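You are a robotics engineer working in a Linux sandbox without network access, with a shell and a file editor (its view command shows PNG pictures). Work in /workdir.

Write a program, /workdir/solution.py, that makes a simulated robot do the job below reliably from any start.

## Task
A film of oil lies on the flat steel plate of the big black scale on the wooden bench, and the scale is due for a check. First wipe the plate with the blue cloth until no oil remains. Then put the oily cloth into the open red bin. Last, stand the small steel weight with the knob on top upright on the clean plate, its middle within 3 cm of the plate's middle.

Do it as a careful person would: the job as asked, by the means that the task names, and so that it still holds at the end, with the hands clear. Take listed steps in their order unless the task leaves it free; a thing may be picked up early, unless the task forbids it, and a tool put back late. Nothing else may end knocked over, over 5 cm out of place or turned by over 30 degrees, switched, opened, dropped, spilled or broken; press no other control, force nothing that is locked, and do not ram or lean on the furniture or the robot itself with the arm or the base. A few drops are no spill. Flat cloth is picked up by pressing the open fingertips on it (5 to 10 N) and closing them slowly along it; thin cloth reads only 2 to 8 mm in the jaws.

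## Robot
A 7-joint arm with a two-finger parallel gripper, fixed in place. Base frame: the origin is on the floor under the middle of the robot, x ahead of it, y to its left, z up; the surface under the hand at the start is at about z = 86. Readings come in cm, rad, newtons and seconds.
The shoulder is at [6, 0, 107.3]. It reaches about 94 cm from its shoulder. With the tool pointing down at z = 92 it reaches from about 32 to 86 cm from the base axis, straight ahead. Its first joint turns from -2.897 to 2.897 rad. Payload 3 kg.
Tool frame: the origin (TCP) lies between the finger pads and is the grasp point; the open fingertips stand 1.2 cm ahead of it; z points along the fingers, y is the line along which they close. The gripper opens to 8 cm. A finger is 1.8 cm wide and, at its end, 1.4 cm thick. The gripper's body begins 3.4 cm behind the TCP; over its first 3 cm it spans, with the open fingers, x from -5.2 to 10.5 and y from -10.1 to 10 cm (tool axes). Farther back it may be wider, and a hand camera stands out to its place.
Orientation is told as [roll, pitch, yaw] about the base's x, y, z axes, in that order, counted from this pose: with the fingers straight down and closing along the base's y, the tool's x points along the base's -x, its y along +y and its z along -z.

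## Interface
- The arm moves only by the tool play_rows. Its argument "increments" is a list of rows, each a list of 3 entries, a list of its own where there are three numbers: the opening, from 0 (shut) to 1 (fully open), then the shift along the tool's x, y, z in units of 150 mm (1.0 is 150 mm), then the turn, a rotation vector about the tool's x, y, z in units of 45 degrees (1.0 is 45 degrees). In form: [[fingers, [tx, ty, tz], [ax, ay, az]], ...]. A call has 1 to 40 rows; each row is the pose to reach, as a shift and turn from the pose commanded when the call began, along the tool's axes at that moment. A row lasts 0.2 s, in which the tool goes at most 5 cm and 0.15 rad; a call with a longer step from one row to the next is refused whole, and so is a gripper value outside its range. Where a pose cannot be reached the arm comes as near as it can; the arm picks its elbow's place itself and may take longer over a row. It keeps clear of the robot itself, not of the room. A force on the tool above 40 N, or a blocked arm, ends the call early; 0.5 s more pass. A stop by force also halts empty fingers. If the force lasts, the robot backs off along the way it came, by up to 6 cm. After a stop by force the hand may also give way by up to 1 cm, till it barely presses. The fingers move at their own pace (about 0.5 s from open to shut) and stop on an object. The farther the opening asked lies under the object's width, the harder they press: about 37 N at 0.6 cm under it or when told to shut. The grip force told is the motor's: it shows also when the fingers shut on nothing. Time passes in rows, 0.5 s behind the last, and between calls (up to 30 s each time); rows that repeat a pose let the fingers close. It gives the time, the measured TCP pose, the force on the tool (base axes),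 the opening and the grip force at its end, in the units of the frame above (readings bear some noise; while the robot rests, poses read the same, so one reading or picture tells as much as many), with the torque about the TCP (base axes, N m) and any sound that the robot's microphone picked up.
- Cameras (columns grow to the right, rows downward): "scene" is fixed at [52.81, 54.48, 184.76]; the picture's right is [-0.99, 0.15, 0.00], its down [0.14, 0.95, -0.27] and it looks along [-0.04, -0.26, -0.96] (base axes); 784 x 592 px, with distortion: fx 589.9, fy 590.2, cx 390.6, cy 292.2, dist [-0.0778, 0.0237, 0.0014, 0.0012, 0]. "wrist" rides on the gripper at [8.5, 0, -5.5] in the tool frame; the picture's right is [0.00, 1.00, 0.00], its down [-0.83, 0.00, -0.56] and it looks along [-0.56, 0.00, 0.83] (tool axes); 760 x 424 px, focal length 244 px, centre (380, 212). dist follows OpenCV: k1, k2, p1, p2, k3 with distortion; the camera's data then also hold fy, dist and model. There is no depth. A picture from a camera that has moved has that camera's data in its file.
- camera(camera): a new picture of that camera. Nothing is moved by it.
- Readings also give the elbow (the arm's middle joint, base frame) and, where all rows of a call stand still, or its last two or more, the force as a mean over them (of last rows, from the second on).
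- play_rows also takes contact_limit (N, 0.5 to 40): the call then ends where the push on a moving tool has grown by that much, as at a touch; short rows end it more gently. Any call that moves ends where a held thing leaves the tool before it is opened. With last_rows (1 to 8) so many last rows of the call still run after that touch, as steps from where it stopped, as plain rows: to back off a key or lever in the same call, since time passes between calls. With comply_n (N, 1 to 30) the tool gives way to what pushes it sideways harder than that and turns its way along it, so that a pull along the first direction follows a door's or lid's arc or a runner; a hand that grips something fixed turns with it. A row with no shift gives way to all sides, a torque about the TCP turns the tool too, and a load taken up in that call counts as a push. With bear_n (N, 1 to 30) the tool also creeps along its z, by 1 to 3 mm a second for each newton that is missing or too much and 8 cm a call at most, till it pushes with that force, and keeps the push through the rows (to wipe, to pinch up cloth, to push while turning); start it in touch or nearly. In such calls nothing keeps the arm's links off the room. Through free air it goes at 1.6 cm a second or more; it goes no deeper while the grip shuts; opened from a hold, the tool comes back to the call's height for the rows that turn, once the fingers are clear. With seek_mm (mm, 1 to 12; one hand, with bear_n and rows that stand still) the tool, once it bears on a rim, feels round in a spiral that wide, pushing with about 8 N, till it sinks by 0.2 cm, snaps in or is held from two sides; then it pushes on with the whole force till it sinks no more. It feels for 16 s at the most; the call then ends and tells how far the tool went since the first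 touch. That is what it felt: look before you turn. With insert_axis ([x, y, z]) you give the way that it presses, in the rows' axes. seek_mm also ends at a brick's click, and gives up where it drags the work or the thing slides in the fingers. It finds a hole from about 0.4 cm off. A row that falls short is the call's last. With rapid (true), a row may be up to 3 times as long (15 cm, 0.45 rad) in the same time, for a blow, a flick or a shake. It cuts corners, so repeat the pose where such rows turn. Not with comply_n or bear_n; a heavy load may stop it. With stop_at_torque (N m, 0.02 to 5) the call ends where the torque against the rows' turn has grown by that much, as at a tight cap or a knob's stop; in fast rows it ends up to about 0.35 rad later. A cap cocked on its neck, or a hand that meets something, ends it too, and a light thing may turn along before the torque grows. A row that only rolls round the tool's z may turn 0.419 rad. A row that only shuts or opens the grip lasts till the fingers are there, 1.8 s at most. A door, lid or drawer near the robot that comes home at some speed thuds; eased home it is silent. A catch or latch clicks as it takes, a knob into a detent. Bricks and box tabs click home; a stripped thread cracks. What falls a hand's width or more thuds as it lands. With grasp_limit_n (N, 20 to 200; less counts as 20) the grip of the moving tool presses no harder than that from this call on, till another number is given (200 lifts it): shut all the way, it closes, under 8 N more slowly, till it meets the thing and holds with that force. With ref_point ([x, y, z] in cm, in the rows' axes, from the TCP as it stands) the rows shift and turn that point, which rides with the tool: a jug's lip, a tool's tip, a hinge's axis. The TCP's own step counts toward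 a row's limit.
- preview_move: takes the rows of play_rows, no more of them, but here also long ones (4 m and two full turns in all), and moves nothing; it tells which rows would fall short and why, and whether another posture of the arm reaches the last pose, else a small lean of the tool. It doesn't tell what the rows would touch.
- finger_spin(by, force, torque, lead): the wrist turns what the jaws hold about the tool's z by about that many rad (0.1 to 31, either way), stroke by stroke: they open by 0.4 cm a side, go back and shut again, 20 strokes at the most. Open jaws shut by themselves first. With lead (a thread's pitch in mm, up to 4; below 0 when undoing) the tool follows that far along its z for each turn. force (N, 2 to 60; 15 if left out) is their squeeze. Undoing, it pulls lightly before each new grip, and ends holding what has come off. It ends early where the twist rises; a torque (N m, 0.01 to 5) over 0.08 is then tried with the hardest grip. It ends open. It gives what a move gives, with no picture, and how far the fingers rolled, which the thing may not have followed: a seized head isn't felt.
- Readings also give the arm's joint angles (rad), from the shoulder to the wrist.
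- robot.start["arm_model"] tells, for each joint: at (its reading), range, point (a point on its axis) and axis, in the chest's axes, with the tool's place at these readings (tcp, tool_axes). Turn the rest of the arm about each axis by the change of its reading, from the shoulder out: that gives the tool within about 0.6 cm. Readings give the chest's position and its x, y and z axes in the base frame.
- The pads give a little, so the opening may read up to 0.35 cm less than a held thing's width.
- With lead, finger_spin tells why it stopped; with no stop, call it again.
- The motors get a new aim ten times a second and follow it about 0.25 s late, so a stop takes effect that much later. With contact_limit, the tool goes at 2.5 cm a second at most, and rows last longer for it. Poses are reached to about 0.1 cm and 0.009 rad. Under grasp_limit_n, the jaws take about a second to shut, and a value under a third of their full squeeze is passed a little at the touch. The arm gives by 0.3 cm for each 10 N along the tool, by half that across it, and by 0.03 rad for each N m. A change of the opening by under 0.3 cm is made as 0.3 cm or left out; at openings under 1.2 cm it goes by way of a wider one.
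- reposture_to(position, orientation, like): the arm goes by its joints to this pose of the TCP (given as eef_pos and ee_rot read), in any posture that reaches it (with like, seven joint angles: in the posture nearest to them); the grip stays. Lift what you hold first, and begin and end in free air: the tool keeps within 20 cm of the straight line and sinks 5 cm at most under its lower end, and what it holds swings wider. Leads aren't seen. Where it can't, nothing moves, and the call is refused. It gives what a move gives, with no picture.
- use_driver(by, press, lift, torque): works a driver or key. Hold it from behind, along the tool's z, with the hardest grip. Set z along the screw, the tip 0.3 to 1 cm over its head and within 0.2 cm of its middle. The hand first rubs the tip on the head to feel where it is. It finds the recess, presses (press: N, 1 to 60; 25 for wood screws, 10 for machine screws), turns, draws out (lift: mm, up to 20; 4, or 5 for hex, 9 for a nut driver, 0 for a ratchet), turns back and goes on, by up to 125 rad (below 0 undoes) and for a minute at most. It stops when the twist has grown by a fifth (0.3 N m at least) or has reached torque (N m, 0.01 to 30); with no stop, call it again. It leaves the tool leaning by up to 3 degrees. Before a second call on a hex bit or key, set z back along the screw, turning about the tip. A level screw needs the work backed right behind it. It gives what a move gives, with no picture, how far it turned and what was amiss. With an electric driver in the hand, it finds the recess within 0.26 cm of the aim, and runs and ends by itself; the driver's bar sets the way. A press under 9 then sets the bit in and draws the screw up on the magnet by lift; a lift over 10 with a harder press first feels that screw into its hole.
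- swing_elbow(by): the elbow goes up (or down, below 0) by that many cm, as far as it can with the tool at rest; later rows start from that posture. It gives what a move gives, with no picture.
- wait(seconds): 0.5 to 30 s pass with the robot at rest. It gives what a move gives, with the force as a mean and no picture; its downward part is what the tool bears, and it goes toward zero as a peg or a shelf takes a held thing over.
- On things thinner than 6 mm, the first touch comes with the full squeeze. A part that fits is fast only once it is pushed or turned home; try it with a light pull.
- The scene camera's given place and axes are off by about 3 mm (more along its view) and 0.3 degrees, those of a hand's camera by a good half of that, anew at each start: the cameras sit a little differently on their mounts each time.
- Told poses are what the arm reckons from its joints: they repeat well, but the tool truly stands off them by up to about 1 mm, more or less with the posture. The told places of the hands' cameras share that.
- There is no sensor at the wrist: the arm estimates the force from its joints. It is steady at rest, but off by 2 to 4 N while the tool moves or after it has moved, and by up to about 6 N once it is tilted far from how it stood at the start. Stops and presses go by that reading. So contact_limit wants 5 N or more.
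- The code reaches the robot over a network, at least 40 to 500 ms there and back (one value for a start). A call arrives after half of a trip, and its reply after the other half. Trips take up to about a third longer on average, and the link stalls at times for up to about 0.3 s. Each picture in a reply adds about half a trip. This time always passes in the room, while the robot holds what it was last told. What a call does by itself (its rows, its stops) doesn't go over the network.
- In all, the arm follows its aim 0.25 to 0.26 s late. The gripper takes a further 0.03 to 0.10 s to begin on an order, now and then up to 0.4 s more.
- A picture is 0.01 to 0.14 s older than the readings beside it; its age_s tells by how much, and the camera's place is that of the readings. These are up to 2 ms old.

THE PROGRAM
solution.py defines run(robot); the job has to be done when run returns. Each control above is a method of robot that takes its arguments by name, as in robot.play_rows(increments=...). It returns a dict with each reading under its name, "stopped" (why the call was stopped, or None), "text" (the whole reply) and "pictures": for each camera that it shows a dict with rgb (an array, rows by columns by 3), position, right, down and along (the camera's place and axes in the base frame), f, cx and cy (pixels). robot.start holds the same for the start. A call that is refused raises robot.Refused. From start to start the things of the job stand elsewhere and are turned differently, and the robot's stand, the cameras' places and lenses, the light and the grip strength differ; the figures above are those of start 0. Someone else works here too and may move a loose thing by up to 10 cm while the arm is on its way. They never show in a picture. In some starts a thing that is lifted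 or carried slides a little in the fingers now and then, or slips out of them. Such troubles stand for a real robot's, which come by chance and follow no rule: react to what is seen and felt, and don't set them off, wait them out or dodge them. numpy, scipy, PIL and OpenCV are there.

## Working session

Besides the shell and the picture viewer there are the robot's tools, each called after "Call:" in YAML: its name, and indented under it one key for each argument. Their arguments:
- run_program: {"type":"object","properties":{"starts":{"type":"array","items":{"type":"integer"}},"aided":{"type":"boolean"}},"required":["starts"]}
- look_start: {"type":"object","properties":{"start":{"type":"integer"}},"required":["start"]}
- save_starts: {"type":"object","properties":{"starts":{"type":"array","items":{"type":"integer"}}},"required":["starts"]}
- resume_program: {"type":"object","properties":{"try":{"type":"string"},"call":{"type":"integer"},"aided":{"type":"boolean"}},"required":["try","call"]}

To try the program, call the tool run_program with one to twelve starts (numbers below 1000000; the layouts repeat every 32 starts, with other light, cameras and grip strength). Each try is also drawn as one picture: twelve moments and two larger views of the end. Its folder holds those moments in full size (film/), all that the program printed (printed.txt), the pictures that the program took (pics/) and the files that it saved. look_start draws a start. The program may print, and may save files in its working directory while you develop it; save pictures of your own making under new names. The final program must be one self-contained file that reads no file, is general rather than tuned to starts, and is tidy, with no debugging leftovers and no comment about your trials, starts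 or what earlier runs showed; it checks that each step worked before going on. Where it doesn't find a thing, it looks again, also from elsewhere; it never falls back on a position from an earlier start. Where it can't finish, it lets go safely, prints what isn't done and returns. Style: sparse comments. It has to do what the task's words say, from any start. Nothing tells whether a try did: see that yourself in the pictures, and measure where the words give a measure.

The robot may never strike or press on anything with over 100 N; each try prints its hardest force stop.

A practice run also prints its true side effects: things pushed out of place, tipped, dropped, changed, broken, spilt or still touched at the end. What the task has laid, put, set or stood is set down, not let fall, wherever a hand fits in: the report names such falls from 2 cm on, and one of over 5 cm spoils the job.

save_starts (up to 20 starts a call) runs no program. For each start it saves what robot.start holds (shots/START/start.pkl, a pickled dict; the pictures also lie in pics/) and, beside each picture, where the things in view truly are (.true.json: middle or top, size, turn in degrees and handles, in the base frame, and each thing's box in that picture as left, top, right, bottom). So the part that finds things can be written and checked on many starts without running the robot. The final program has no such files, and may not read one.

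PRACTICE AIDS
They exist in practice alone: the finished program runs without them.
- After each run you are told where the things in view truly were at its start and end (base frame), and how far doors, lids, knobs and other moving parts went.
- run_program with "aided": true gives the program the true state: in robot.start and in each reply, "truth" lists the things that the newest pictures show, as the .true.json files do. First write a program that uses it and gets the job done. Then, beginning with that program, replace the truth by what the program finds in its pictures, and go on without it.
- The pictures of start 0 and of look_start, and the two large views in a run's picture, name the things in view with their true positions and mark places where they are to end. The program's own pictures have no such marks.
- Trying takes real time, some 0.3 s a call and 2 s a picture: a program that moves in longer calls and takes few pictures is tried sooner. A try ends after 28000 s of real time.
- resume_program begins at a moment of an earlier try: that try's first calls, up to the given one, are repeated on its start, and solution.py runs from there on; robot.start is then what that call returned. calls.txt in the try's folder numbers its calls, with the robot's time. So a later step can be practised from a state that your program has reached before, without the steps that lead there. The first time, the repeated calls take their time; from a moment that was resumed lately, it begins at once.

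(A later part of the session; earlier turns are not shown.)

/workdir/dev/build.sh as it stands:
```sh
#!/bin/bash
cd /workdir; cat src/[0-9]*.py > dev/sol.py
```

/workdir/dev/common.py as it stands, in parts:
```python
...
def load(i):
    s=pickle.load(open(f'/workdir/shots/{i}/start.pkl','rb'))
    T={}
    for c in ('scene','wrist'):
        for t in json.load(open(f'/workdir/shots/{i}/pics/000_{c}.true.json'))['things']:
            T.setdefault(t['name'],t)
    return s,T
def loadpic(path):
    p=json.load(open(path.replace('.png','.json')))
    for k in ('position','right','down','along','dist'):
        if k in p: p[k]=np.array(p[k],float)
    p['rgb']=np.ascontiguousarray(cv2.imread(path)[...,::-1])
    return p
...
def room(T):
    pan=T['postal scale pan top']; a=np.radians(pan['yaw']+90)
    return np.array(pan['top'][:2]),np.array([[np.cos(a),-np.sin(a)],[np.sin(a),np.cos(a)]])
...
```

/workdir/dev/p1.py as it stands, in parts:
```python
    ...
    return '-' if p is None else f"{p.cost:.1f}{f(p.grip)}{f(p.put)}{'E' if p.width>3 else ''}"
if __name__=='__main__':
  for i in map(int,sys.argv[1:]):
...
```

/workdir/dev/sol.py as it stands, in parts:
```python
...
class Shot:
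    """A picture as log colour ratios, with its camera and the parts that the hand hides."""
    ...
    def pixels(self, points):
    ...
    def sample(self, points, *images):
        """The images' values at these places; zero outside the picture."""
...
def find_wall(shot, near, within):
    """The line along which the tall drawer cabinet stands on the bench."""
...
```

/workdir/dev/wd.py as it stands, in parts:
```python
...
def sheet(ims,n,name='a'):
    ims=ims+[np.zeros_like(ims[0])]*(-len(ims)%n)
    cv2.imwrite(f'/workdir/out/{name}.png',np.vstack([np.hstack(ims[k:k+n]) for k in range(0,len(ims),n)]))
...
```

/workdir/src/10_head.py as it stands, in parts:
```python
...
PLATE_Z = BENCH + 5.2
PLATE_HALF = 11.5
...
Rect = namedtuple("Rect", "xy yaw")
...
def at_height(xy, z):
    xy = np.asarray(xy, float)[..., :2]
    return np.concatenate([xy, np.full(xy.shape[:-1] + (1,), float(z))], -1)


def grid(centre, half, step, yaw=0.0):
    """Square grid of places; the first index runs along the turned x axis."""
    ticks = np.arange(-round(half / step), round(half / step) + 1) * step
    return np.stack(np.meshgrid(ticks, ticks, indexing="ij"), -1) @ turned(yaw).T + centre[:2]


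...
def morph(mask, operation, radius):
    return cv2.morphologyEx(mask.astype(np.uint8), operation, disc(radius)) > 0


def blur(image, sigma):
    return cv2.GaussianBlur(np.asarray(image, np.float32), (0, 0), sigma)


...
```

Call:
run_program:
  starts: [18,28,14,9]
  aided: true

```text
start 18: the program ran to its end; ended at 78 s after 38 calls; force stops 0; side effects: none; picture: runs/010_start18/film.png
truly, at the start (base frame, cm): microfiber cloth middle [53.2, 50.8, 86.1], its own corners [[43.4, 61.1, 86.2], [42.9, 41.6, 86.1], [62.1, 40.9, 86.1], [63.1, 60.5, 86.1]], 100% lying open; reject bin middle [33.0, 47.4, 88.7], turned 61.0 degrees; check weight middle [75.3, 16.5, 88.7], turned 64.0 degrees; postal scale pan top top [46.6, 21.0, 91.2], turned -90.0 degrees; sensor housing middle [55.0, -10.0, 87.2], turned -107.0 degrees; sensor housing middle [55.0, -17.0, 87.2], turned -101.0 degrees; postal scale tare button middle [31.3, 11.8, 89.1], slid to -0.0 (shut 0.0, open 0.2); postal scale pan middle [46.6, 21.0, 90.9], slid to 0.0 (shut -0.1, open 0.9); idler wheel middle [55.0, -27.0, 86.8], turned -90.0 degrees; postal scale middle [43.1, 20.5, 87.7], turned -90.0 degrees; insert press ram middle [80.0, 2.0, 113.6], slid to -0.0 (shut -0.2, open 7.2); idler wheel middle [55.0, -33.5, 86.8], turned -90.0 degrees; insert press lever middle [80.9, -3.8, 124.7], turned to -0.0 degrees (shut 0.0, open 75.0); arbor press ram middle [80.0, -27.0, 110.7], slid to 0.0 (shut -0.2, open 7.2); notebook middle [37.0, -40.0, 86.6], turned 0.0 degrees; insert press sliding jig middle [77.7, 2.0, 88.2], slid to 0.0 (shut 0.0, open 10.0)
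truly, at the end (base frame, cm): microfiber cloth middle [53.2, 50.8, 86.1], its own corners [[43.4, 61.1, 86.2], [42.9, 41.6, 86.1], [62.1, 40.9, 86.1], [63.1, 60.5, 86.1]], 100% lying open; reject bin middle [33.0, 47.4, 88.7], turned 61.0 degrees; check weight middle [46.7, 21.1, 93.9], turned 154.0 degrees; postal scale pan top top [46.6, 21.0, 91.2], turned -90.0 degrees; postal scale pan middle [46.6, 21.0, 90.9], slid to 0.01 (shut -0.1, open 0.9); postal scale tare button middle [31.3, 11.8, 89.1], slid to -0.0 (shut 0.0, open 0.2); postal scale middle [43.1, 20.5, 87.7], turned -90.0 degrees; postal scale power switch middle [31.1, 30.4, 89.2], turned to -9.0 degrees (shut -9.0, open 9.0); sensor housing middle [55.0, -10.0, 87.2], turned -107.0 degrees; sensor housing middle [55.0, -17.0, 87.2], turned -101.0 degrees; insert press ram middle [80.0, 2.0, 113.6], slid to -0.0 (shut -0.2, open 7.2); insert press sliding jig middle [77.7, 2.0, 88.2], slid to 0.0 (shut 0.0, open 10.0); insert press power switch middle [80.6, 13.5, 90.8], turned to -9.0 degrees (shut -9.0, open 9.0); insert press lever middle [80.9, -3.8, 124.7], turned to -0.0 degrees (shut 0.0, open 75.0)
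truly, parts that move: postal scale tare button slides from 0 (shut) to 2 (open) mm: -0 at the start, -0 to -0 on the way, -0 at the end; postal scale pan slides from -1 (shut) to 9 (open) mm: 0 at the start, 0 to 0.2 on the way, 0.1 at the end; insert press ram slides from -2 (shut) to 72 (open) mm: -0 at the start, -0 to -0 on the way, -0 at the end; insert press lever turns from 0 (shut) to 75 (open) degrees: -0 at the start, -0 to -0 on the way, -0 at the end; arbor press ram slides from -2 (shut) to 72 (open) mm: 0 at the start, 0 to 0 on the way, 0 at the end; insert press sliding jig slides from 0 (shut) to 100 (open) mm: 0 at the start, 0 to 0 on the way, 0 at the end; postal scale power switch turns from -9 (shut) to 9 (open) degrees: -9 at the start, -9 to -9 on the way, -9 at the end; insert press power switch turns from -9 (shut) to 9 (open) degrees: -9 at the start, -9 to -9 on the way, -9 at the end
done 74.3

start 28: the program ran to its end; ended at 83 s after 39 calls; force stops 0; side effects: none; picture: runs/010_start28/film.png
truly, at the start (base frame, cm): microfiber cloth middle [53.2, 45.8, 86.1], its own corners [[43.4, 56.1, 86.2], [42.9, 36.6, 86.1], [62.1, 35.9, 86.1], [63.1, 55.5, 86.1]], 100% lying open; reject bin middle [34.5, 48.2, 88.7], turned 89.0 degrees; check weight middle [67.5, 45.3, 88.7], turned -48.0 degrees; postal scale pan top top [46.6, 16.0, 91.2], turned -90.0 degrees; insert press ram middle [80.0, -3.0, 113.6], slid to -0.0 (shut -0.2, open 7.2); sensor housing middle [55.0, -15.0, 87.2], turned -107.0 degrees; postal scale pan middle [46.6, 16.0, 90.9], slid to 0.0 (shut -0.1, open 0.9); insert press lever middle [80.9, -8.8, 124.7], turned to -0.0 degrees (shut 0.0, open 75.0); postal scale middle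 [43.1, 15.5, 87.7], turned -90.0 degrees; sensor housing middle [55.0, -22.0, 87.2], turned -101.0 degrees; postal scale tare button middle [31.3, 6.8, 89.1], slid to -0.0 (shut 0.0, open 0.2); insert press sliding jig middle [77.7, -3.0, 88.2], slid to 0.0 (shut 0.0, open 10.0); insert press power switch middle [80.6, 8.5, 90.8], turned to -9.0 degrees (shut -9.0, open 9.0); arbor press ram middle [80.0, -32.0, 110.7], slid to 0.0 (shut -0.2, open 7.2); idler wheel middle [55.0, -32.0, 86.8], turned -90.0 degrees; postal scale power switch middle [31.1, 25.4, 89.2], turned to -9.0 degrees (shut -9.0, open 9.0)
truly, at the end (base frame, cm): microfiber cloth middle [53.2, 45.8, 86.1], its own corners [[43.4, 56.1, 86.1], [42.6, 36.7, 86.1], [62.1, 35.9, 86.1], [63.1, 55.5, 86.1]], 100% lying open; reject bin middle [34.5, 48.2, 88.7], turned 89.0 degrees; check weight middle [46.5, 16.1, 93.9], turned -39.0 degrees; postal scale pan top top [46.6, 16.0, 91.2], turned -90.0 degrees; postal scale pan middle [46.6, 16.0, 90.9], slid to 0.01 (shut -0.1, open 0.9); postal scale tare button middle [31.3, 6.8, 89.1], slid to -0.0 (shut 0.0, open 0.2); postal scale middle [43.1, 15.5, 87.7], turned -90.0 degrees; postal scale power switch middle [31.1, 25.4, 89.2], turned to -9.0 degrees (shut -9.0, open 9.0); sensor housing middle [55.0, -15.0, 87.2], turned -107.0 degrees; sensor housing middle [55.0, -22.0, 87.2], turned -101.0 degrees; insert press ram middle [80.0, -3.0, 113.6], slid to -0.0 (shut -0.2, open 7.2); insert press sliding jig middle [77.7, -3.0, 88.2], slid to 0.0 (shut 0.0, open 10.0); insert press power switch middle [80.6, 8.5, 90.8], turned to -9.0 degrees (shut -9.0, open 9.0); insert press lever middle [80.9, -8.8, 124.7], turned to -0.0 degrees (shut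 0.0, open 75.0)
truly, parts that move: insert press ram slides from -2 (shut) to 72 (open) mm: -0 at the start, -0 to -0 on the way, -0 at the end; postal scale pan slides from -1 (shut) to 9 (open) mm: 0 at the start, 0 to 0.2 on the way, 0.1 at the end; insert press lever turns from 0 (shut) to 75 (open) degrees: -0 at the start, -0 to -0 on the way, -0 at the end; postal scale tare button slides from 0 (shut) to 2 (open) mm: -0 at the start, -0 to -0 on the way, -0 at the end; insert press sliding jig slides from 0 (shut) to 100 (open) mm: 0 at the start, 0 to 0 on the way, 0 at the end; insert press power switch turns from -9 (shut) to 9 (open) degrees: -9 at the start, -9 to -9 on the way, -9 at the end; arbor press ram slides from -2 (shut) to 72 (open) mm: 0 at the start, 0 to 0 on the way, 0 at the end; postal scale power switch turns from -9 (shut) to 9 (open) degrees: -9 at the start, -9 to -9 on the way, -9 at the end
done 79.8

start 14: the program ran to its end; ended at 83 s after 39 calls; force stops 0; side effects: none; picture: runs/010_start14/film.png
truly, at the start (base frame, cm): microfiber cloth middle [58.2, 50.8, 86.1], its own corners [[48.4, 61.1, 86.2], [47.9, 41.6, 86.1], [67.1, 40.9, 86.1], [68.1, 60.5, 86.1]], 100% lying open; reject bin middle [38.7, 53.4, 88.7], turned 98.0 degrees; check weight middle [83.8, 45.9, 88.7], turned -146.0 degrees; postal scale pan top top [51.6, 21.0, 91.2], turned -90.0 degrees; postal scale power switch middle [36.1, 30.4, 89.2], turned to -9.0 degrees (shut -9.0, open 9.0); magnifier lamp head middle [19.0, 60.4, 120.7], turned to 0.1 degrees (shut -45.0, open 45.0); postal scale pan middle [51.6, 21.0, 90.9], slid to 0.0 (shut -0.1, open 0.9); postal scale middle [48.1, 20.5, 87.7], turned -90.0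 degrees; postal scale tare button middle [36.3, 11.8, 89.1], slid to -0.0 (shut 0.0, open 0.2); color fan deck purple leaf middle [50.2, 67.3, 89.1], turned to 42.0 degrees (shut -80.0, open 80.0)
truly, at the end (base frame, cm): microfiber cloth middle [58.2, 50.8, 86.1], its own corners [[48.4, 61.1, 86.2], [47.9, 41.6, 86.1], [67.1, 40.9, 86.1], [68.1, 60.5, 86.1]], 100% lying open; reject bin middle [38.7, 53.4, 88.7], turned 98.0 degrees; check weight middle [51.9, 20.9, 93.9], turned 175.0 degrees; postal scale pan top top [51.6, 21.0, 91.2], turned -90.0 degrees; postal scale pan middle [51.6, 21.0, 90.9], slid to 0.01 (shut -0.1, open 0.9); postal scale tare button middle [36.3, 11.8, 89.1], slid to -0.0 (shut 0.0, open 0.2); postal scale middle [48.1, 20.5, 87.7], turned -90.0 degrees; postal scale power switch middle [36.1, 30.4, 89.2], turned to -9.0 degrees (shut -9.0, open 9.0); sensor housing middle [60.0, -10.0, 87.2], turned -107.0 degrees; sensor housing middle [60.0, -17.0, 87.2], turned -101.0 degrees; insert press ram middle [85.0, 2.0, 113.6], slid to -0.0 (shut -0.2, open 7.2); insert press sliding jig middle [82.7, 2.0, 88.2], slid to 0.0 (shut 0.0, open 10.0); insert press power switch middle [85.6, 13.5, 90.8], turned to -9.0 degrees (shut -9.0, open 9.0); insert press lever middle [85.9, -3.8, 124.7], turned to -0.0 degrees (shut 0.0, open 75.0)
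truly, parts that move: postal scale power switch turns from -9 (shut) to 9 (open) degrees: -9 at the start, -9 to -9 on the way, -9 at the end; magnifier lamp head turns from -45 (shut) to 45 (open) degrees: 0.1 at the start, 0.1 to 0.1 on the way, 0.1 at the end; postal scale pan slides from -1 (shut) to 9 (open) mm: 0 at the start, 0 to 0.1 on the way, 0.1 at the end; postal scale tare button slides from 0 (shut) to 2 (open) mm: -0 at the start, -0 to -0 on the way, -0 at the end; color fan deck purple leaf turns from -80 (shut) to 80 (open) degrees: 42 at the start, 42 to 42 on the way, 42 at the end; insert press ram slides from -2 (shut) to 72 (open) mm: -0 at the start, -0 to -0 on the way, -0 at the end; insert press sliding jig slides from 0 (shut) to 100 (open) mm: 0 at the start, 0 to 0 on the way, 0 at the end; insert press power switch turns from -9 (shut) to 9 (open) degrees: -9 at the start, -9 to -9 on the way, -9 at the end
done 79.2

start 9: the program ran to its end; ended at 20 s after 6 calls; force stops 1, the hardest at 74 N; side effects: none; picture: runs/010_start9/film.png
truly, at the start (base frame, cm): microfiber cloth middle [48.2, 45.8, 86.1], its own corners [[38.4, 56.1, 86.2], [37.9, 36.6, 86.1], [57.1, 35.9, 86.1], [58.1, 55.5, 86.1]], 100% lying open; reject bin middle [28.7, 45.8, 88.7], turned 12.0 degrees; check weight middle [74.1, 26.3, 88.7], turned 3.0 degrees; postal scale pan top top [41.6, 16.0, 91.2], turned -90.0 degrees; magnifier lamp head middle [9.0, 55.4, 120.7], turned to 0.1 degrees (shut -45.0, open 45.0); postal scale power switch middle [26.1, 25.4, 89.2], turned to -9.0 degrees (shut -9.0, open 9.0); safety goggles middle [-6.0, 53.0, 89.7], turned 0.0 degrees; postal scale tare button middle [26.3, 6.8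, 89.1], slid to -0.0 (shut 0.0, open 0.2); insulating tape middle [-15.0, 40.0, 86.9], turned -90.0 degrees; postal scale pan middle [41.6, 16.0, 90.9], slid to 0.0 (shut -0.1, open 0.9); postal scale middle [38.1, 15.5, 87.7], turned -90.0 degrees
truly, at the end (base frame, cm): microfiber cloth middle [48.2, 45.8, 86.1], its own corners [[38.4, 56.1, 86.2], [37.9, 36.6, 86.1], [57.1, 35.9, 86.1], [58.1, 55.5, 86.1]], 100% lying open; reject bin middle [28.7, 45.8, 88.7], turned 12.0 degrees; check weight middle [74.1, 26.3, 88.7], turned 3.0 degrees; postal scale pan top top [41.6, 16.0, 91.2], turned -90.0 degrees; star knob middle [81.6, 31.5, 101.8], turned -5.0 degrees; washer middle [81.2, 21.0, 93.9], turned -90.0 degrees; hardware cabinet clips drawer middle [85.4, 21.0, 102.0], slid to 0.0 (shut 0.0, open 12.5); hardware cabinet springs drawer middle [85.4, 21.0, 108.8], slid to 0.0 (shut 0.0, open 12.5); nut middle [81.1, 31.5, 94.1], turned -90.0 degrees; hardware cabinet knobs drawer middle [85.4, 31.5, 102.0], slid to 0.0 (shut 0.0, open 12.5); hardware cabinet washers drawer middle [85.4, 21.0, 95.2], slid to 0.0 (shut 0.0, open 12.5); washer middle [84.7, 21.0, 93.9], turned -90.0 degrees; hardware cabinet magnets drawer middle [85.4, 31.5, 108.8], slid to 0.0 (shut 0.0, open 12.5); star knob middle [87.1, 31.5, 101.8], turned -129.0 degrees; nut middle [84.6, 31.5, 94.1], turned -90.0 degrees; hardware cabinet nuts drawer middle [85.4, 31.5, 95.2], slid to 0.0 (shut 0.0, open 12.5)
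truly, parts that move: magnifier lamp head turns from -45 (shut) to 45 (open) degrees: 0.1 at the start, 0.1 to 0.1 on the way, 0.1 at the end; postal scale power switch turns from -9 (shut) to 9 (open) degrees: -9 at the start, -9 to -9 on the way, -9 at the end; postal scale tare button slides from 0 (shut) to 2 (open) mm: -0 at the start, -0 to -0 on the way, -0 at the end; postal scale pan slides from -1 (shut) to 9 (open) mm: 0 at the start, 0 to 0 on the way, 0 at the end; insert press ram slides from -2 (shut) to 72 (open) mm: -0 at the start, -0 to -0 on the way, -0 at the end; insert press sliding jig slides from 0 (shut) to 100 (open) mm: 0 at the start, 0 to 0 on the way, 0 at the end; insert press power switch turns from -9 (shut) to 9 (open) degrees: -9 at the start, -9 to -9 on the way, -9 at the end; insert press lever turns from 0 (shut) to 75 (open) degrees: -0 at the start, -0 to -0 on the way, -0 at the end
FAILED stopped in row 13: the force on the tool passed its limit at 74 N (the readings are from after the stop); the commanded pose is now the measured one
```

```bash
cd /workdir && cut -c1-260 runs/010_start9/trace.txt; ls runs/010_start9/film; grep '^#' runs/010_start14/trace.txt | grep -v '^# pic' | cut -c1-200
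```

```text
# pic scene 0
# pic wrist 1
3 3.3 [37.63, 5.98, 109.97, 0.19, 0.0, 0.0] F [2.1, -0.7, -0.4] gap 7.99 0.0 q [1.019, -0.979, -0.668, 2.634, -0.548, 1.398, 0.52]  
# pic scene 2
# find_weights ([([74.4, 25.55, 88.7], [0.0, 0.0, 1.0], 0.61), ([79.97, 57.87, 87.38], [1.0, -0.08, 0.0], 0.27), ([31.1, -0.58, 87.38], [-0.05, 1.0, 0.0], 0.25)], [[74.1, 26.3, 88.7], 0])
5 20.0 [72.05, 24.15, 103.26, 0.34, -0.01, -0.01] F [2.7, -0.8, 0.3] gap 7.99 0.1 q [1.005, 0.733, -0.93, 1.393, 0.585, 1.318, -0.288]  stopped in row 13: the force on the tool passed its limit at 74 N (the readings are from after the stop); the commanded pose
00_0s.png
01_0s.png
02_0s.png
03_0s.png
04_0s.png
05_3s.png
06_3s.png
07_17s.png
08_17s.png
09_17s.png
10_20s.png
11_20s.png
# find_weights ([([83.85, 46.2, 88.7], [0.0, 0.0, 1.0], 0.52), ([87.88, 68.85, 87.38], [1.0, 0.0, 0.0], 0.27), ([42.14, 32.07, 92.58], [0.09, 1.0, 0.0], 0.24)], [[83.8, 45.9, 88.7], 0])
# find_weights ([([83.6, 45.75, 88.7], [0.0, 0.0, 1.0], 0.54)], [[83.8, 45.9, 88.7], 0])
# plan_for (2.01, [83.26, 45.69, 89.4, 0.17, 0.62, 0.11], [51.3, 21.18, 94.6, -0.52, 0.54, -0.31], np.float64(2.76))
# track_weight (([83.4, 45.8, 88.7], [0.0, 0.0, 1.0], 0.43), [[83.8, 45.9, 88.7], 0])
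# track_weight (([83.6, 45.8, 88.7], [0.0, 0.0, 1.0], 0.45), [[83.8, 45.9, 88.7], 0])
# practice drop done
# find_weights ([([82.15, 45.9, 88.7], [0.0, 0.0, 1.0], 0.62), ([87.82, 68.89, 87.38], [0.99, -0.11, 0.0], 0.35), ([86.26, 25.79, 87.38], [-0.91, -0.42, 0.0], 0.29)], [[82.1, 45.6, 88.7], 0])
# find_weights ([([81.9, 45.55, 88.7], [0.0, 0.0, 1.0], 0.61)], [[82.1, 45.6, 88.7], 0])
# plan_for (1.0, [81.9, 45.55, 89.4, 0.17, 0.62, 0.11], [51.6, 21.0, 94.6, -0.52, 0.54, -0.31], np.float64(2.76))
# track_weight (([81.7, 45.45, 88.7], [0.0, 0.0, 1.0], 0.43), [[82.1, 45.6, 88.7], 0])
# track_weight (([81.8, 45.5, 88.7], [0.0, 0.0, 1.0], 0.49), [[82.1, 45.6, 88.7], 0])
# find_weights ([([51.9, 20.85, 93.9], [0.0, 0.0, 1.0], 0.52)], [[51.9, 20.9, 93.9], 0])
```

View /workdir/runs/010_start9/film.png

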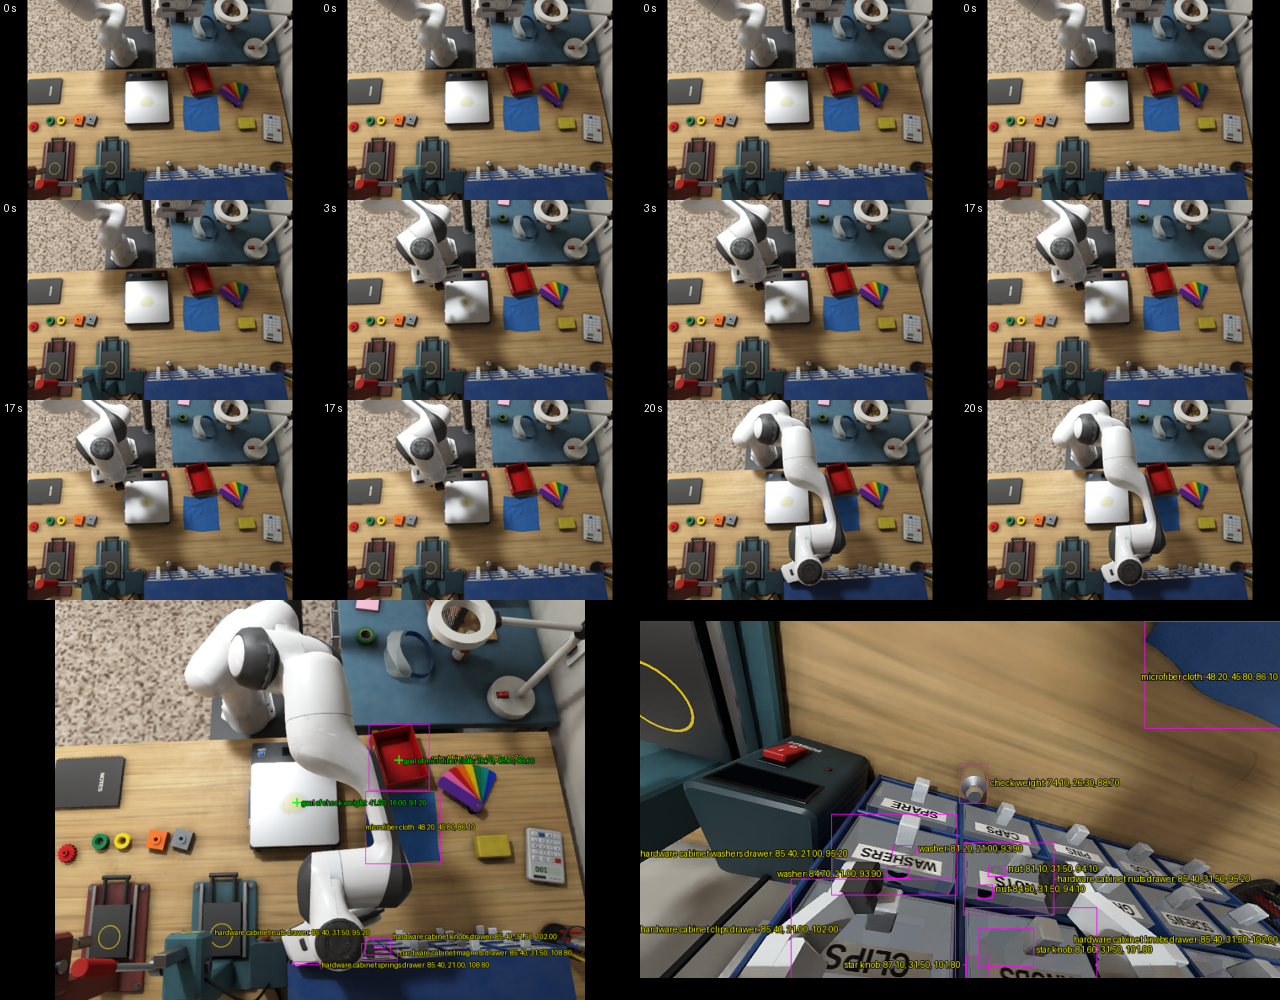

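```bash
cd /workdir/dev && cat > s1.py <<'E'
from wd import *
ids=sorted(int(p.split('/')[-1]) for p in glob.glob('/workdir/shots/*'))
for i in ids:
    s,T=load(i); o,R=room(T); sc=Shot(s['pictures']['scene']); w=find_wall(sc,o,60)
    h=(np.array(s['eef_pos'][:2])-o)@R
    if i<32 or w is None or h[0]<-20 and h[1]>5: print(i,'hand',np.round(h).tolist(),round(s['eef_pos'][2]),'base',np.round(-o@R).tolist(),'q',np.round(s['joint angles'],1).tolist(),'wall',w and round(((w.xy-o)@R)[0],1))
E
python s1.py
```

```text
0 hand [0.0, -7.0] 122 base [-52.0, -26.0] q [0.4, -0.2, 0.0, 1.9, 0.0, 1.4, 0.4] wall 36.3
1 hand [-10.0, -16.0] 119 base [-47.0, -26.0] q [0.2, -0.8, 0.1, 2.4, 0.1, 1.5, 0.3] wall 36.2
2 hand [-25.0, 25.0] 115 base [-52.0, -16.0] q [1.2, -0.3, -0.1, 2.2, -0.0, 1.3, 1.1] wall 36.4
3 hand [-6.0, -9.0] 120 base [-47.0, -21.0] q [0.2, -0.6, 0.1, 2.3, 0.0, 1.4, 0.3] wall None
4 hand [-42.0, 13.0] 122 base [-52.0, -26.0] q [1.3, -0.5, 0.2, 2.2, 0.1, 1.5, 1.4] wall 36.4
5 hand [-23.0, 18.0] 119 base [-47.0, -21.0] q [1.3, -0.4, -0.1, 2.2, -0.1, 1.4, 1.2] wall 36.6
6 hand [-41.0, 19.0] 117 base [-52.0, -21.0] q [1.3, -0.5, 0.1, 2.3, 0.1, 1.3, 1.4] wall 36.0
7 hand [-11.0, -6.0] 116 base [-52.0, -26.0] q [0.5, -0.5, 0.0, 2.4, 0.0, 1.3, 0.5] wall 36.5
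8 hand [-22.0, 24.0] 118 base [-47.0, -16.0] q [1.2, -0.4, -0.1, 2.2, -0.0, 1.3, 1.2] wall 35.6
9 hand [-31.0, 16.0] 117 base [-42.0, -16.0] q [1.3, -0.8, 0.1, 2.5, 0.1, 1.4, 1.4] wall None
10 hand [-11.0, 18.0] 118 base [-52.0, -16.0] q [0.8, -0.2, 0.0, 2.0, 0.0, 1.3, 0.8] wall None
11 hand [-32.0, 17.0] 116 base [-47.0, -21.0] q [1.3, -0.5, 0.0, 2.4, 0.0, 1.3, 1.3] wall 36.0
12 hand [-17.0, 26.0] 116 base [-42.0, -16.0] q [1.3, -0.3, -0.1, 2.2, -0.0, 1.3, 1.2] wall 35.7
13 hand [-19.0, 30.0] 113 base [-42.0, -16.0] q [1.2, -0.2, 0.0, 2.2, 0.0, 1.2, 1.2] wall 35.4
14 hand [-14.0, 14.0] 117 base [-52.0, -21.0] q [0.8, -0.3, 0.0, 2.1, 0.0, 1.3, 0.8] wall None
15 hand [-5.0, -10.0] 120 base [-47.0, -21.0] q [0.2, -0.6, 0.1, 2.3, 0.0, 1.4, 0.2] wall 36.4
16 hand [-16.0, 21.0] 121 base [-47.0, -16.0] q [1.0, -0.4, 0.0, 2.1, 0.0, 1.4, 1.0] wall 35.4
17 hand [-15.0, 28.0] 115 base [-47.0, -16.0] q [1.0, -0.2, 0.0, 2.0, 0.0, 1.3, 1.0] wall None
18 hand [-4.0, -27.0] 113 base [-47.0, -21.0] q [-0.2, -0.6, -0.0, 2.5, -0.0, 1.2, -0.2] wall 36.0
19 hand [-6.0, -18.0] 121 base [-47.0, -21.0] q [0.0, -0.7, 0.1, 2.3, 0.0, 1.5, 0.0] wall 36.2
20 hand [-22.0, 29.0] 119 base [-47.0, -21.0] q [1.2, -0.1, 0.0, 1.9, 0.0, 1.4, 1.2] wall None
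21 hand [-37.0, 22.0] 119 base [-47.0, -26.0] q [1.2, -0.3, 0.3, 2.1, 0.1, 1.3, 1.4] wall 36.6
22 hand [-1.0, -5.0] 115 base [-47.0, -21.0] q [0.4, -0.4, 0.0, 2.3, 0.0, 1.3, 0.4] wall 36.2
23 hand [-8.0, -3.0] 120 base [-52.0, -26.0] q [0.5, -0.4, 0.0, 2.1, 0.0, 1.4, 0.5] wall 36.5
24 hand [-37.0, 15.0] 117 base [-52.0, -21.0] q [1.3, -0.6, 0.0, 2.4, 0.0, 1.3, 1.3] wall 36.5
25 hand [-1.0, 15.0] 121 base [-42.0, -16.0] q [-1.0, -0.3, -0.1, 2.0, -0.0, 1.4, -1.0] wall 35.9
26 hand [-36.0, 25.0] 118 base [-42.0, -16.0] q [0.7, -0.6, 0.1, 2.4, 0.0, 1.4, 0.7] wall 35.7
27 hand [-16.0, 3.0] 115 base [-47.0, -21.0] q [1.1, -0.7, -0.3, 2.5, -0.2, 1.3, 0.9] wall 36.3
28 hand [6.0, -18.0] 114 base [-47.0, -16.0] q [-0.0, -0.3, -0.0, 2.2, -0.0, 1.2, -0.0] wall None
29 hand [-5.0, -5.0] 115 base [-47.0, -26.0] q [0.5, -0.5, 0.0, 2.3, 0.0, 1.3, 0.5] wall 35.1
30 hand [8.0, -23.0] 123 base [-47.0, -21.0] q [-0.0, -0.2, -0.0, 1.9, -0.0, 1.5, -0.0] wall 36.9
31 hand [-25.0, 20.0] 116 base [-52.0, -21.0] q [1.1, -0.3, -0.0, 2.2, -0.0, 1.3, 1.1] wall 36.1
32 hand [-29.0, 6.0] 121 base [-52.0, -26.0] q [1.3, -0.6, -0.1, 2.3, -0.1, 1.5, 1.2] wall 36.2
36 hand [-4.0, -18.0] 118 base [-52.0, -26.0] q [0.2, -0.4, 0.0, 2.2, 0.0, 1.3, 0.2] wall None
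37 hand [-39.0, 19.0] 117 base [-47.0, -21.0] q [1.2, -0.5, 0.2, 2.3, 0.1, 1.3, 1.4] wall 36.0
41 hand [-0.0, 10.0] 123 base [-42.0, -16.0] q [0.6, -0.4, 0.0, 2.1, 0.0, 1.4, 0.6] wall None
42 hand [-25.0, 25.0] 117 base [-52.0, -16.0] q [1.1, -0.3, 0.0, 2.2, 0.0, 1.3, 1.1] wall 36.2
43 hand [-12.0, -5.0] 121 base [-47.0, -21.0] q [0.4, -0.8, 0.1, 2.4, 0.1, 1.5, 0.4] wall None
46 hand [-20.0, 20.0] 122 base [-52.0, -21.0] q [1.0, -0.3, 0.0, 2.0, 0.0, 1.4, 1.0] wall 36.2
47 hand [-38.0, 21.0] 115 base [-47.0, -21.0] q [1.2, -0.4, 0.3, 2.3, 0.1, 1.3, 1.4] wall 35.4
48 hand [-26.0, 21.0] 122 base [-47.0, -16.0] q [1.3, -0.5, -0.1, 2.2, -0.0, 1.5, 1.2] wall None
51 hand [-34.0, 17.0] 116 base [-47.0, -21.0] q [1.3, -0.6, 0.0, 2.4, 0.0, 1.3, 1.4] wall 35.8
52 hand [-0.0, -6.0] 118 base [-47.0, -21.0] q [0.3, -0.4, 0.0, 2.2, 0.0, 1.3, 0.3] wall None
54 hand [-31.0, 25.0] 121 base [-47.0, -21.0] q [1.3, -0.3, 0.0, 2.0, 0.0, 1.4, 1.4] wall 35.5
55 hand [0.0, -10.0] 123 base [-52.0, -26.0] q [0.3, -0.2, 0.0, 1.9, 0.0, 1.5, 0.3] wall None
57 hand [-1.0, -12.0] 119 base [-42.0, -16.0] q [-1.6, -0.5, -0.0, 2.2, -0.0, 1.4, -1.6] wall None
59 hand [-25.0, 15.0] 121 base [-47.0, -21.0] q [1.4, -0.6, -0.2, 2.3, -0.1, 1.4, 1.3] wall 35.5
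60 hand [-21.0, 20.0] 121 base [-47.0, -16.0] q [1.0, -0.5, 0.1, 2.2, 0.0, 1.4, 1.0] wall 35.9
61 hand [-20.0, 14.0] 118 base [-47.0, -26.0] q [1.1, -0.3, 0.0, 2.1, 0.0, 1.3, 1.1] wall None
73 hand [-34.0, 17.0] 113 base [-42.0, -16.0] q [1.3, -0.8, 0.2, 2.6, 0.1, 1.3, 1.4] wall 35.8
78 hand [-5.0, -22.0] 120 base [-52.0, -21.0] q [-0.0, -0.5, -0.0, 2.2, -0.0, 1.4, -0.0] wall None
82 hand [-22.0, 29.0] 116 base [-47.0, -21.0] q [1.2, -0.1, 0.0, 1.9, 0.0, 1.3, 1.2] wall 36.3
83 hand [-21.0, 28.0] 122 base [-47.0, -21.0] q [1.2, -0.1, 0.0, 1.8, 0.0, 1.4, 1.2] wall None
90 hand [-36.0, 25.0] 123 base [-42.0, -16.0] q [0.7, -0.6, 0.1, 2.2, 0.0, 1.5, 0.7] wall 36.0
94 hand [-7.0, 7.0] 123 base [-47.0, -21.0] q [0.6, -0.4, 0.1, 2.1, 0.0, 1.5, 0.7] wall None
110 hand [-22.0, 17.0] 115 base [-52.0, -21.0] q [1.0, -0.3, 0.0, 2.2, 0.0, 1.3, 1.0] wall 36.0
121 hand [-9.0, 12.0] 117 base [-42.0, -16.0] q [-0.6, -0.6, -0.3, 2.3, -0.2, 1.4, -0.8] wall None
122 hand [4.0, -11.0] 116 base [-42.0, -16.0] q [-0.4, -0.5, -0.3, 2.3, -0.1, 1.3, -0.6] wall None
126 hand [8.0, -16.0] 118 base [-47.0, -21.0] q [0.1, -0.2, 0.0, 2.0, 0.0, 1.3, 0.1] wall None
```

```bash
cd /workdir && ls runs/003_start0/pics runs/005_start0/pics | grep png | tr '\n' ' '; echo; cut -c1-110 runs/003_start0/calls.txt | head -70; cut -c1-110 runs/005_start0/calls.txt | tail -32
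```

```text
000_scene.png 000_wrist.png 002_wrist.png 006_wrist.png 007_scene.png 012_wrist.png 013_scene.png 015_wrist.png 016_scene.png 018_wrist.png 019_scene.png 023_wrist.png 024_scene.png 028_wrist.png 029_scene.png 031_wrist.png 032_scene.png 034_wrist.png 035_scene.png 039_wrist.png 040_scene.png 042_wrist.png 043_scene.png 045_wrist.png 031_wrist.png 034_wrist.png 035_scene.png 046_wrist.png 049_wrist.png 050_scene.png 052_wrist.png 053_scene.png 058_wrist.png 061_wrist.png 062_scene.png 
1 1.7 s play_rows
2 2.0 s camera
3 4.5 s play_rows
4 6.4 s play_rows
5 6.8 s camera
6 7.3 s camera
7 9.6 s play_rows
8 11.2 s play_rows
9 22.6 s play_rows
10 22.9 s camera
11 23.5 s camera
12 26.8 s play_rows
13 27.2 s camera
14 27.7 s camera
15 30.6 s play_rows
16 31.0 s camera
17 31.4 s camera
18 34.0 s play_rows
19 36.6 s play_rows
20 36.9 s camera
21 37.3 s camera
22 41.5 s play_rows
23 44.4 s play_rows
24 44.7 s camera
25 45.1 s camera
26 47.8 s play_rows
27 48.0 s camera
28 48.5 s camera
29 52.5 s play_rows
30 52.8 s camera
31 53.3 s camera
32 60.0 s play_rows
33 62.7 s play_rows
34 63.0 s camera
35 63.5 s camera
36 66.1 s play_rows
37 66.4 s camera
38 66.9 s camera
39 68.3 s play_rows
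40 68.7 s camera
17 33.1 s play_rows
18 35.4 s play_rows
19 37.2 s play_rows
20 44.1 s play_rows
21 50.5 s play_rows
22 52.5 s play_rows
23 54.3 s play_rows
24 54.7 s camera
25 57.9 s play_rows
26 58.3 s camera
27 58.7 s camera
28 61.0 s play_rows
29 63.0 s play_rows
30 64.9 s play_rows
31 71.8 s play_rows
32 78.2 s play_rows
33 80.2 s play_rows
34 82.4 s play_rows
35 82.8 s camera
36 86.0 s play_rows
37 86.3 s camera
38 86.8 s camera
39 90.3 s play_rows
40 90.6 s camera
41 91.0 s camera
42 94.7 s play_rows
43 96.1 s play_rows
44 98.7 s play_rows
45 99.0 s camera
46 102.2 s play_rows
47 102.5 s camera
48 103.0 s camera
```

```bash
cd /workdir && cat > src/35_oil.py <<'E'


def oil_signs(shot, plate):
    """Places on the plate, how much yellower each is than the steel around it, and which were seen."""
    step = 0.125
    places = grid(plate.xy, PLATE_HALF - 1.0, step, plate.yaw)
    warm, green, seen = shot.sample(at_height(places, PLATE_Z), shot.warm, shot.green,
                                    shot.valid & (shot.warm > shot.wood_warm - 0.9))
    seen = morph(seen > 0.99, cv2.MORPH_ERODE, 6)
    yellow = blur(warm / 2 + green, 2)
    x, y = np.meshgrid(*[np.linspace(-1, 1, len(places))] * 2)
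    terms = np.stack([x ** i * y ** j for i in range(4) for j in range(4 - i)], -1)
    steel = seen
    for _ in range(5 if seen.sum() > 2000 else 0):
        rest = yellow - terms @ np.linalg.lstsq(terms[steel][::7], yellow[steel][::7], rcond=None)[0]
        steel = seen & (rest < np.percentile(rest[seen], 50) + 0.02)
        yellow = rest
    return places, yellow * seen, seen
E
bash dev/build.sh; cd dev; cat > oil1.py <<'E'
from wd import *
import sys
def panel(pic,plate,name,hand=None):
    sh=Shot(pic,hand); P,y,seen=oil_signs(sh,plate)
    im=cv2.remap(pic['rgb'],sh.pixels(at_height(P,PLATE_Z)),None,cv2.INTER_CUBIC)[...,::-1].copy()
    L=sh.sample(at_height(P,PLATE_Z),sh.light); hp=np.clip(128+1500*(blur(L,1)-blur(L,6)),0,255).astype(np.uint8)
    g=np.clip(128+y*1500,0,255).astype(np.uint8); g=np.dstack([g]*3); g[~seen]=(80,0,0); g[y>.03]=(0,200,255)
    cv2.putText(im,name,(2,12),0,.4,(0,255,255),1); cv2.putText(g,f'{y.max():.3f}',(2,12),0,.4,(0,0,255),1)
    return np.vstack([im,g,np.dstack([hp]*3)])
if __name__=='__main__':
    pl=Rect(np.array([51.6,26.]),0); ims=[]
    for r,ns in (('003',['002_wrist','018_wrist','019_scene','028_wrist','029_scene','031_wrist','039_wrist','042_wrist','043_scene']),('005',['031_wrist','034_wrist','035_scene','046_wrist','049_wrist','050_scene','052_wrist','053_scene','062_scene'])):
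        for n in ns: ims.append(panel(loadpic(f'/workdir/runs/{r}_start0/pics/{n}.png'),pl,r+' '+n))
    sheet(ims,9)
E
python oil1.py
```

```text
(no output)
```

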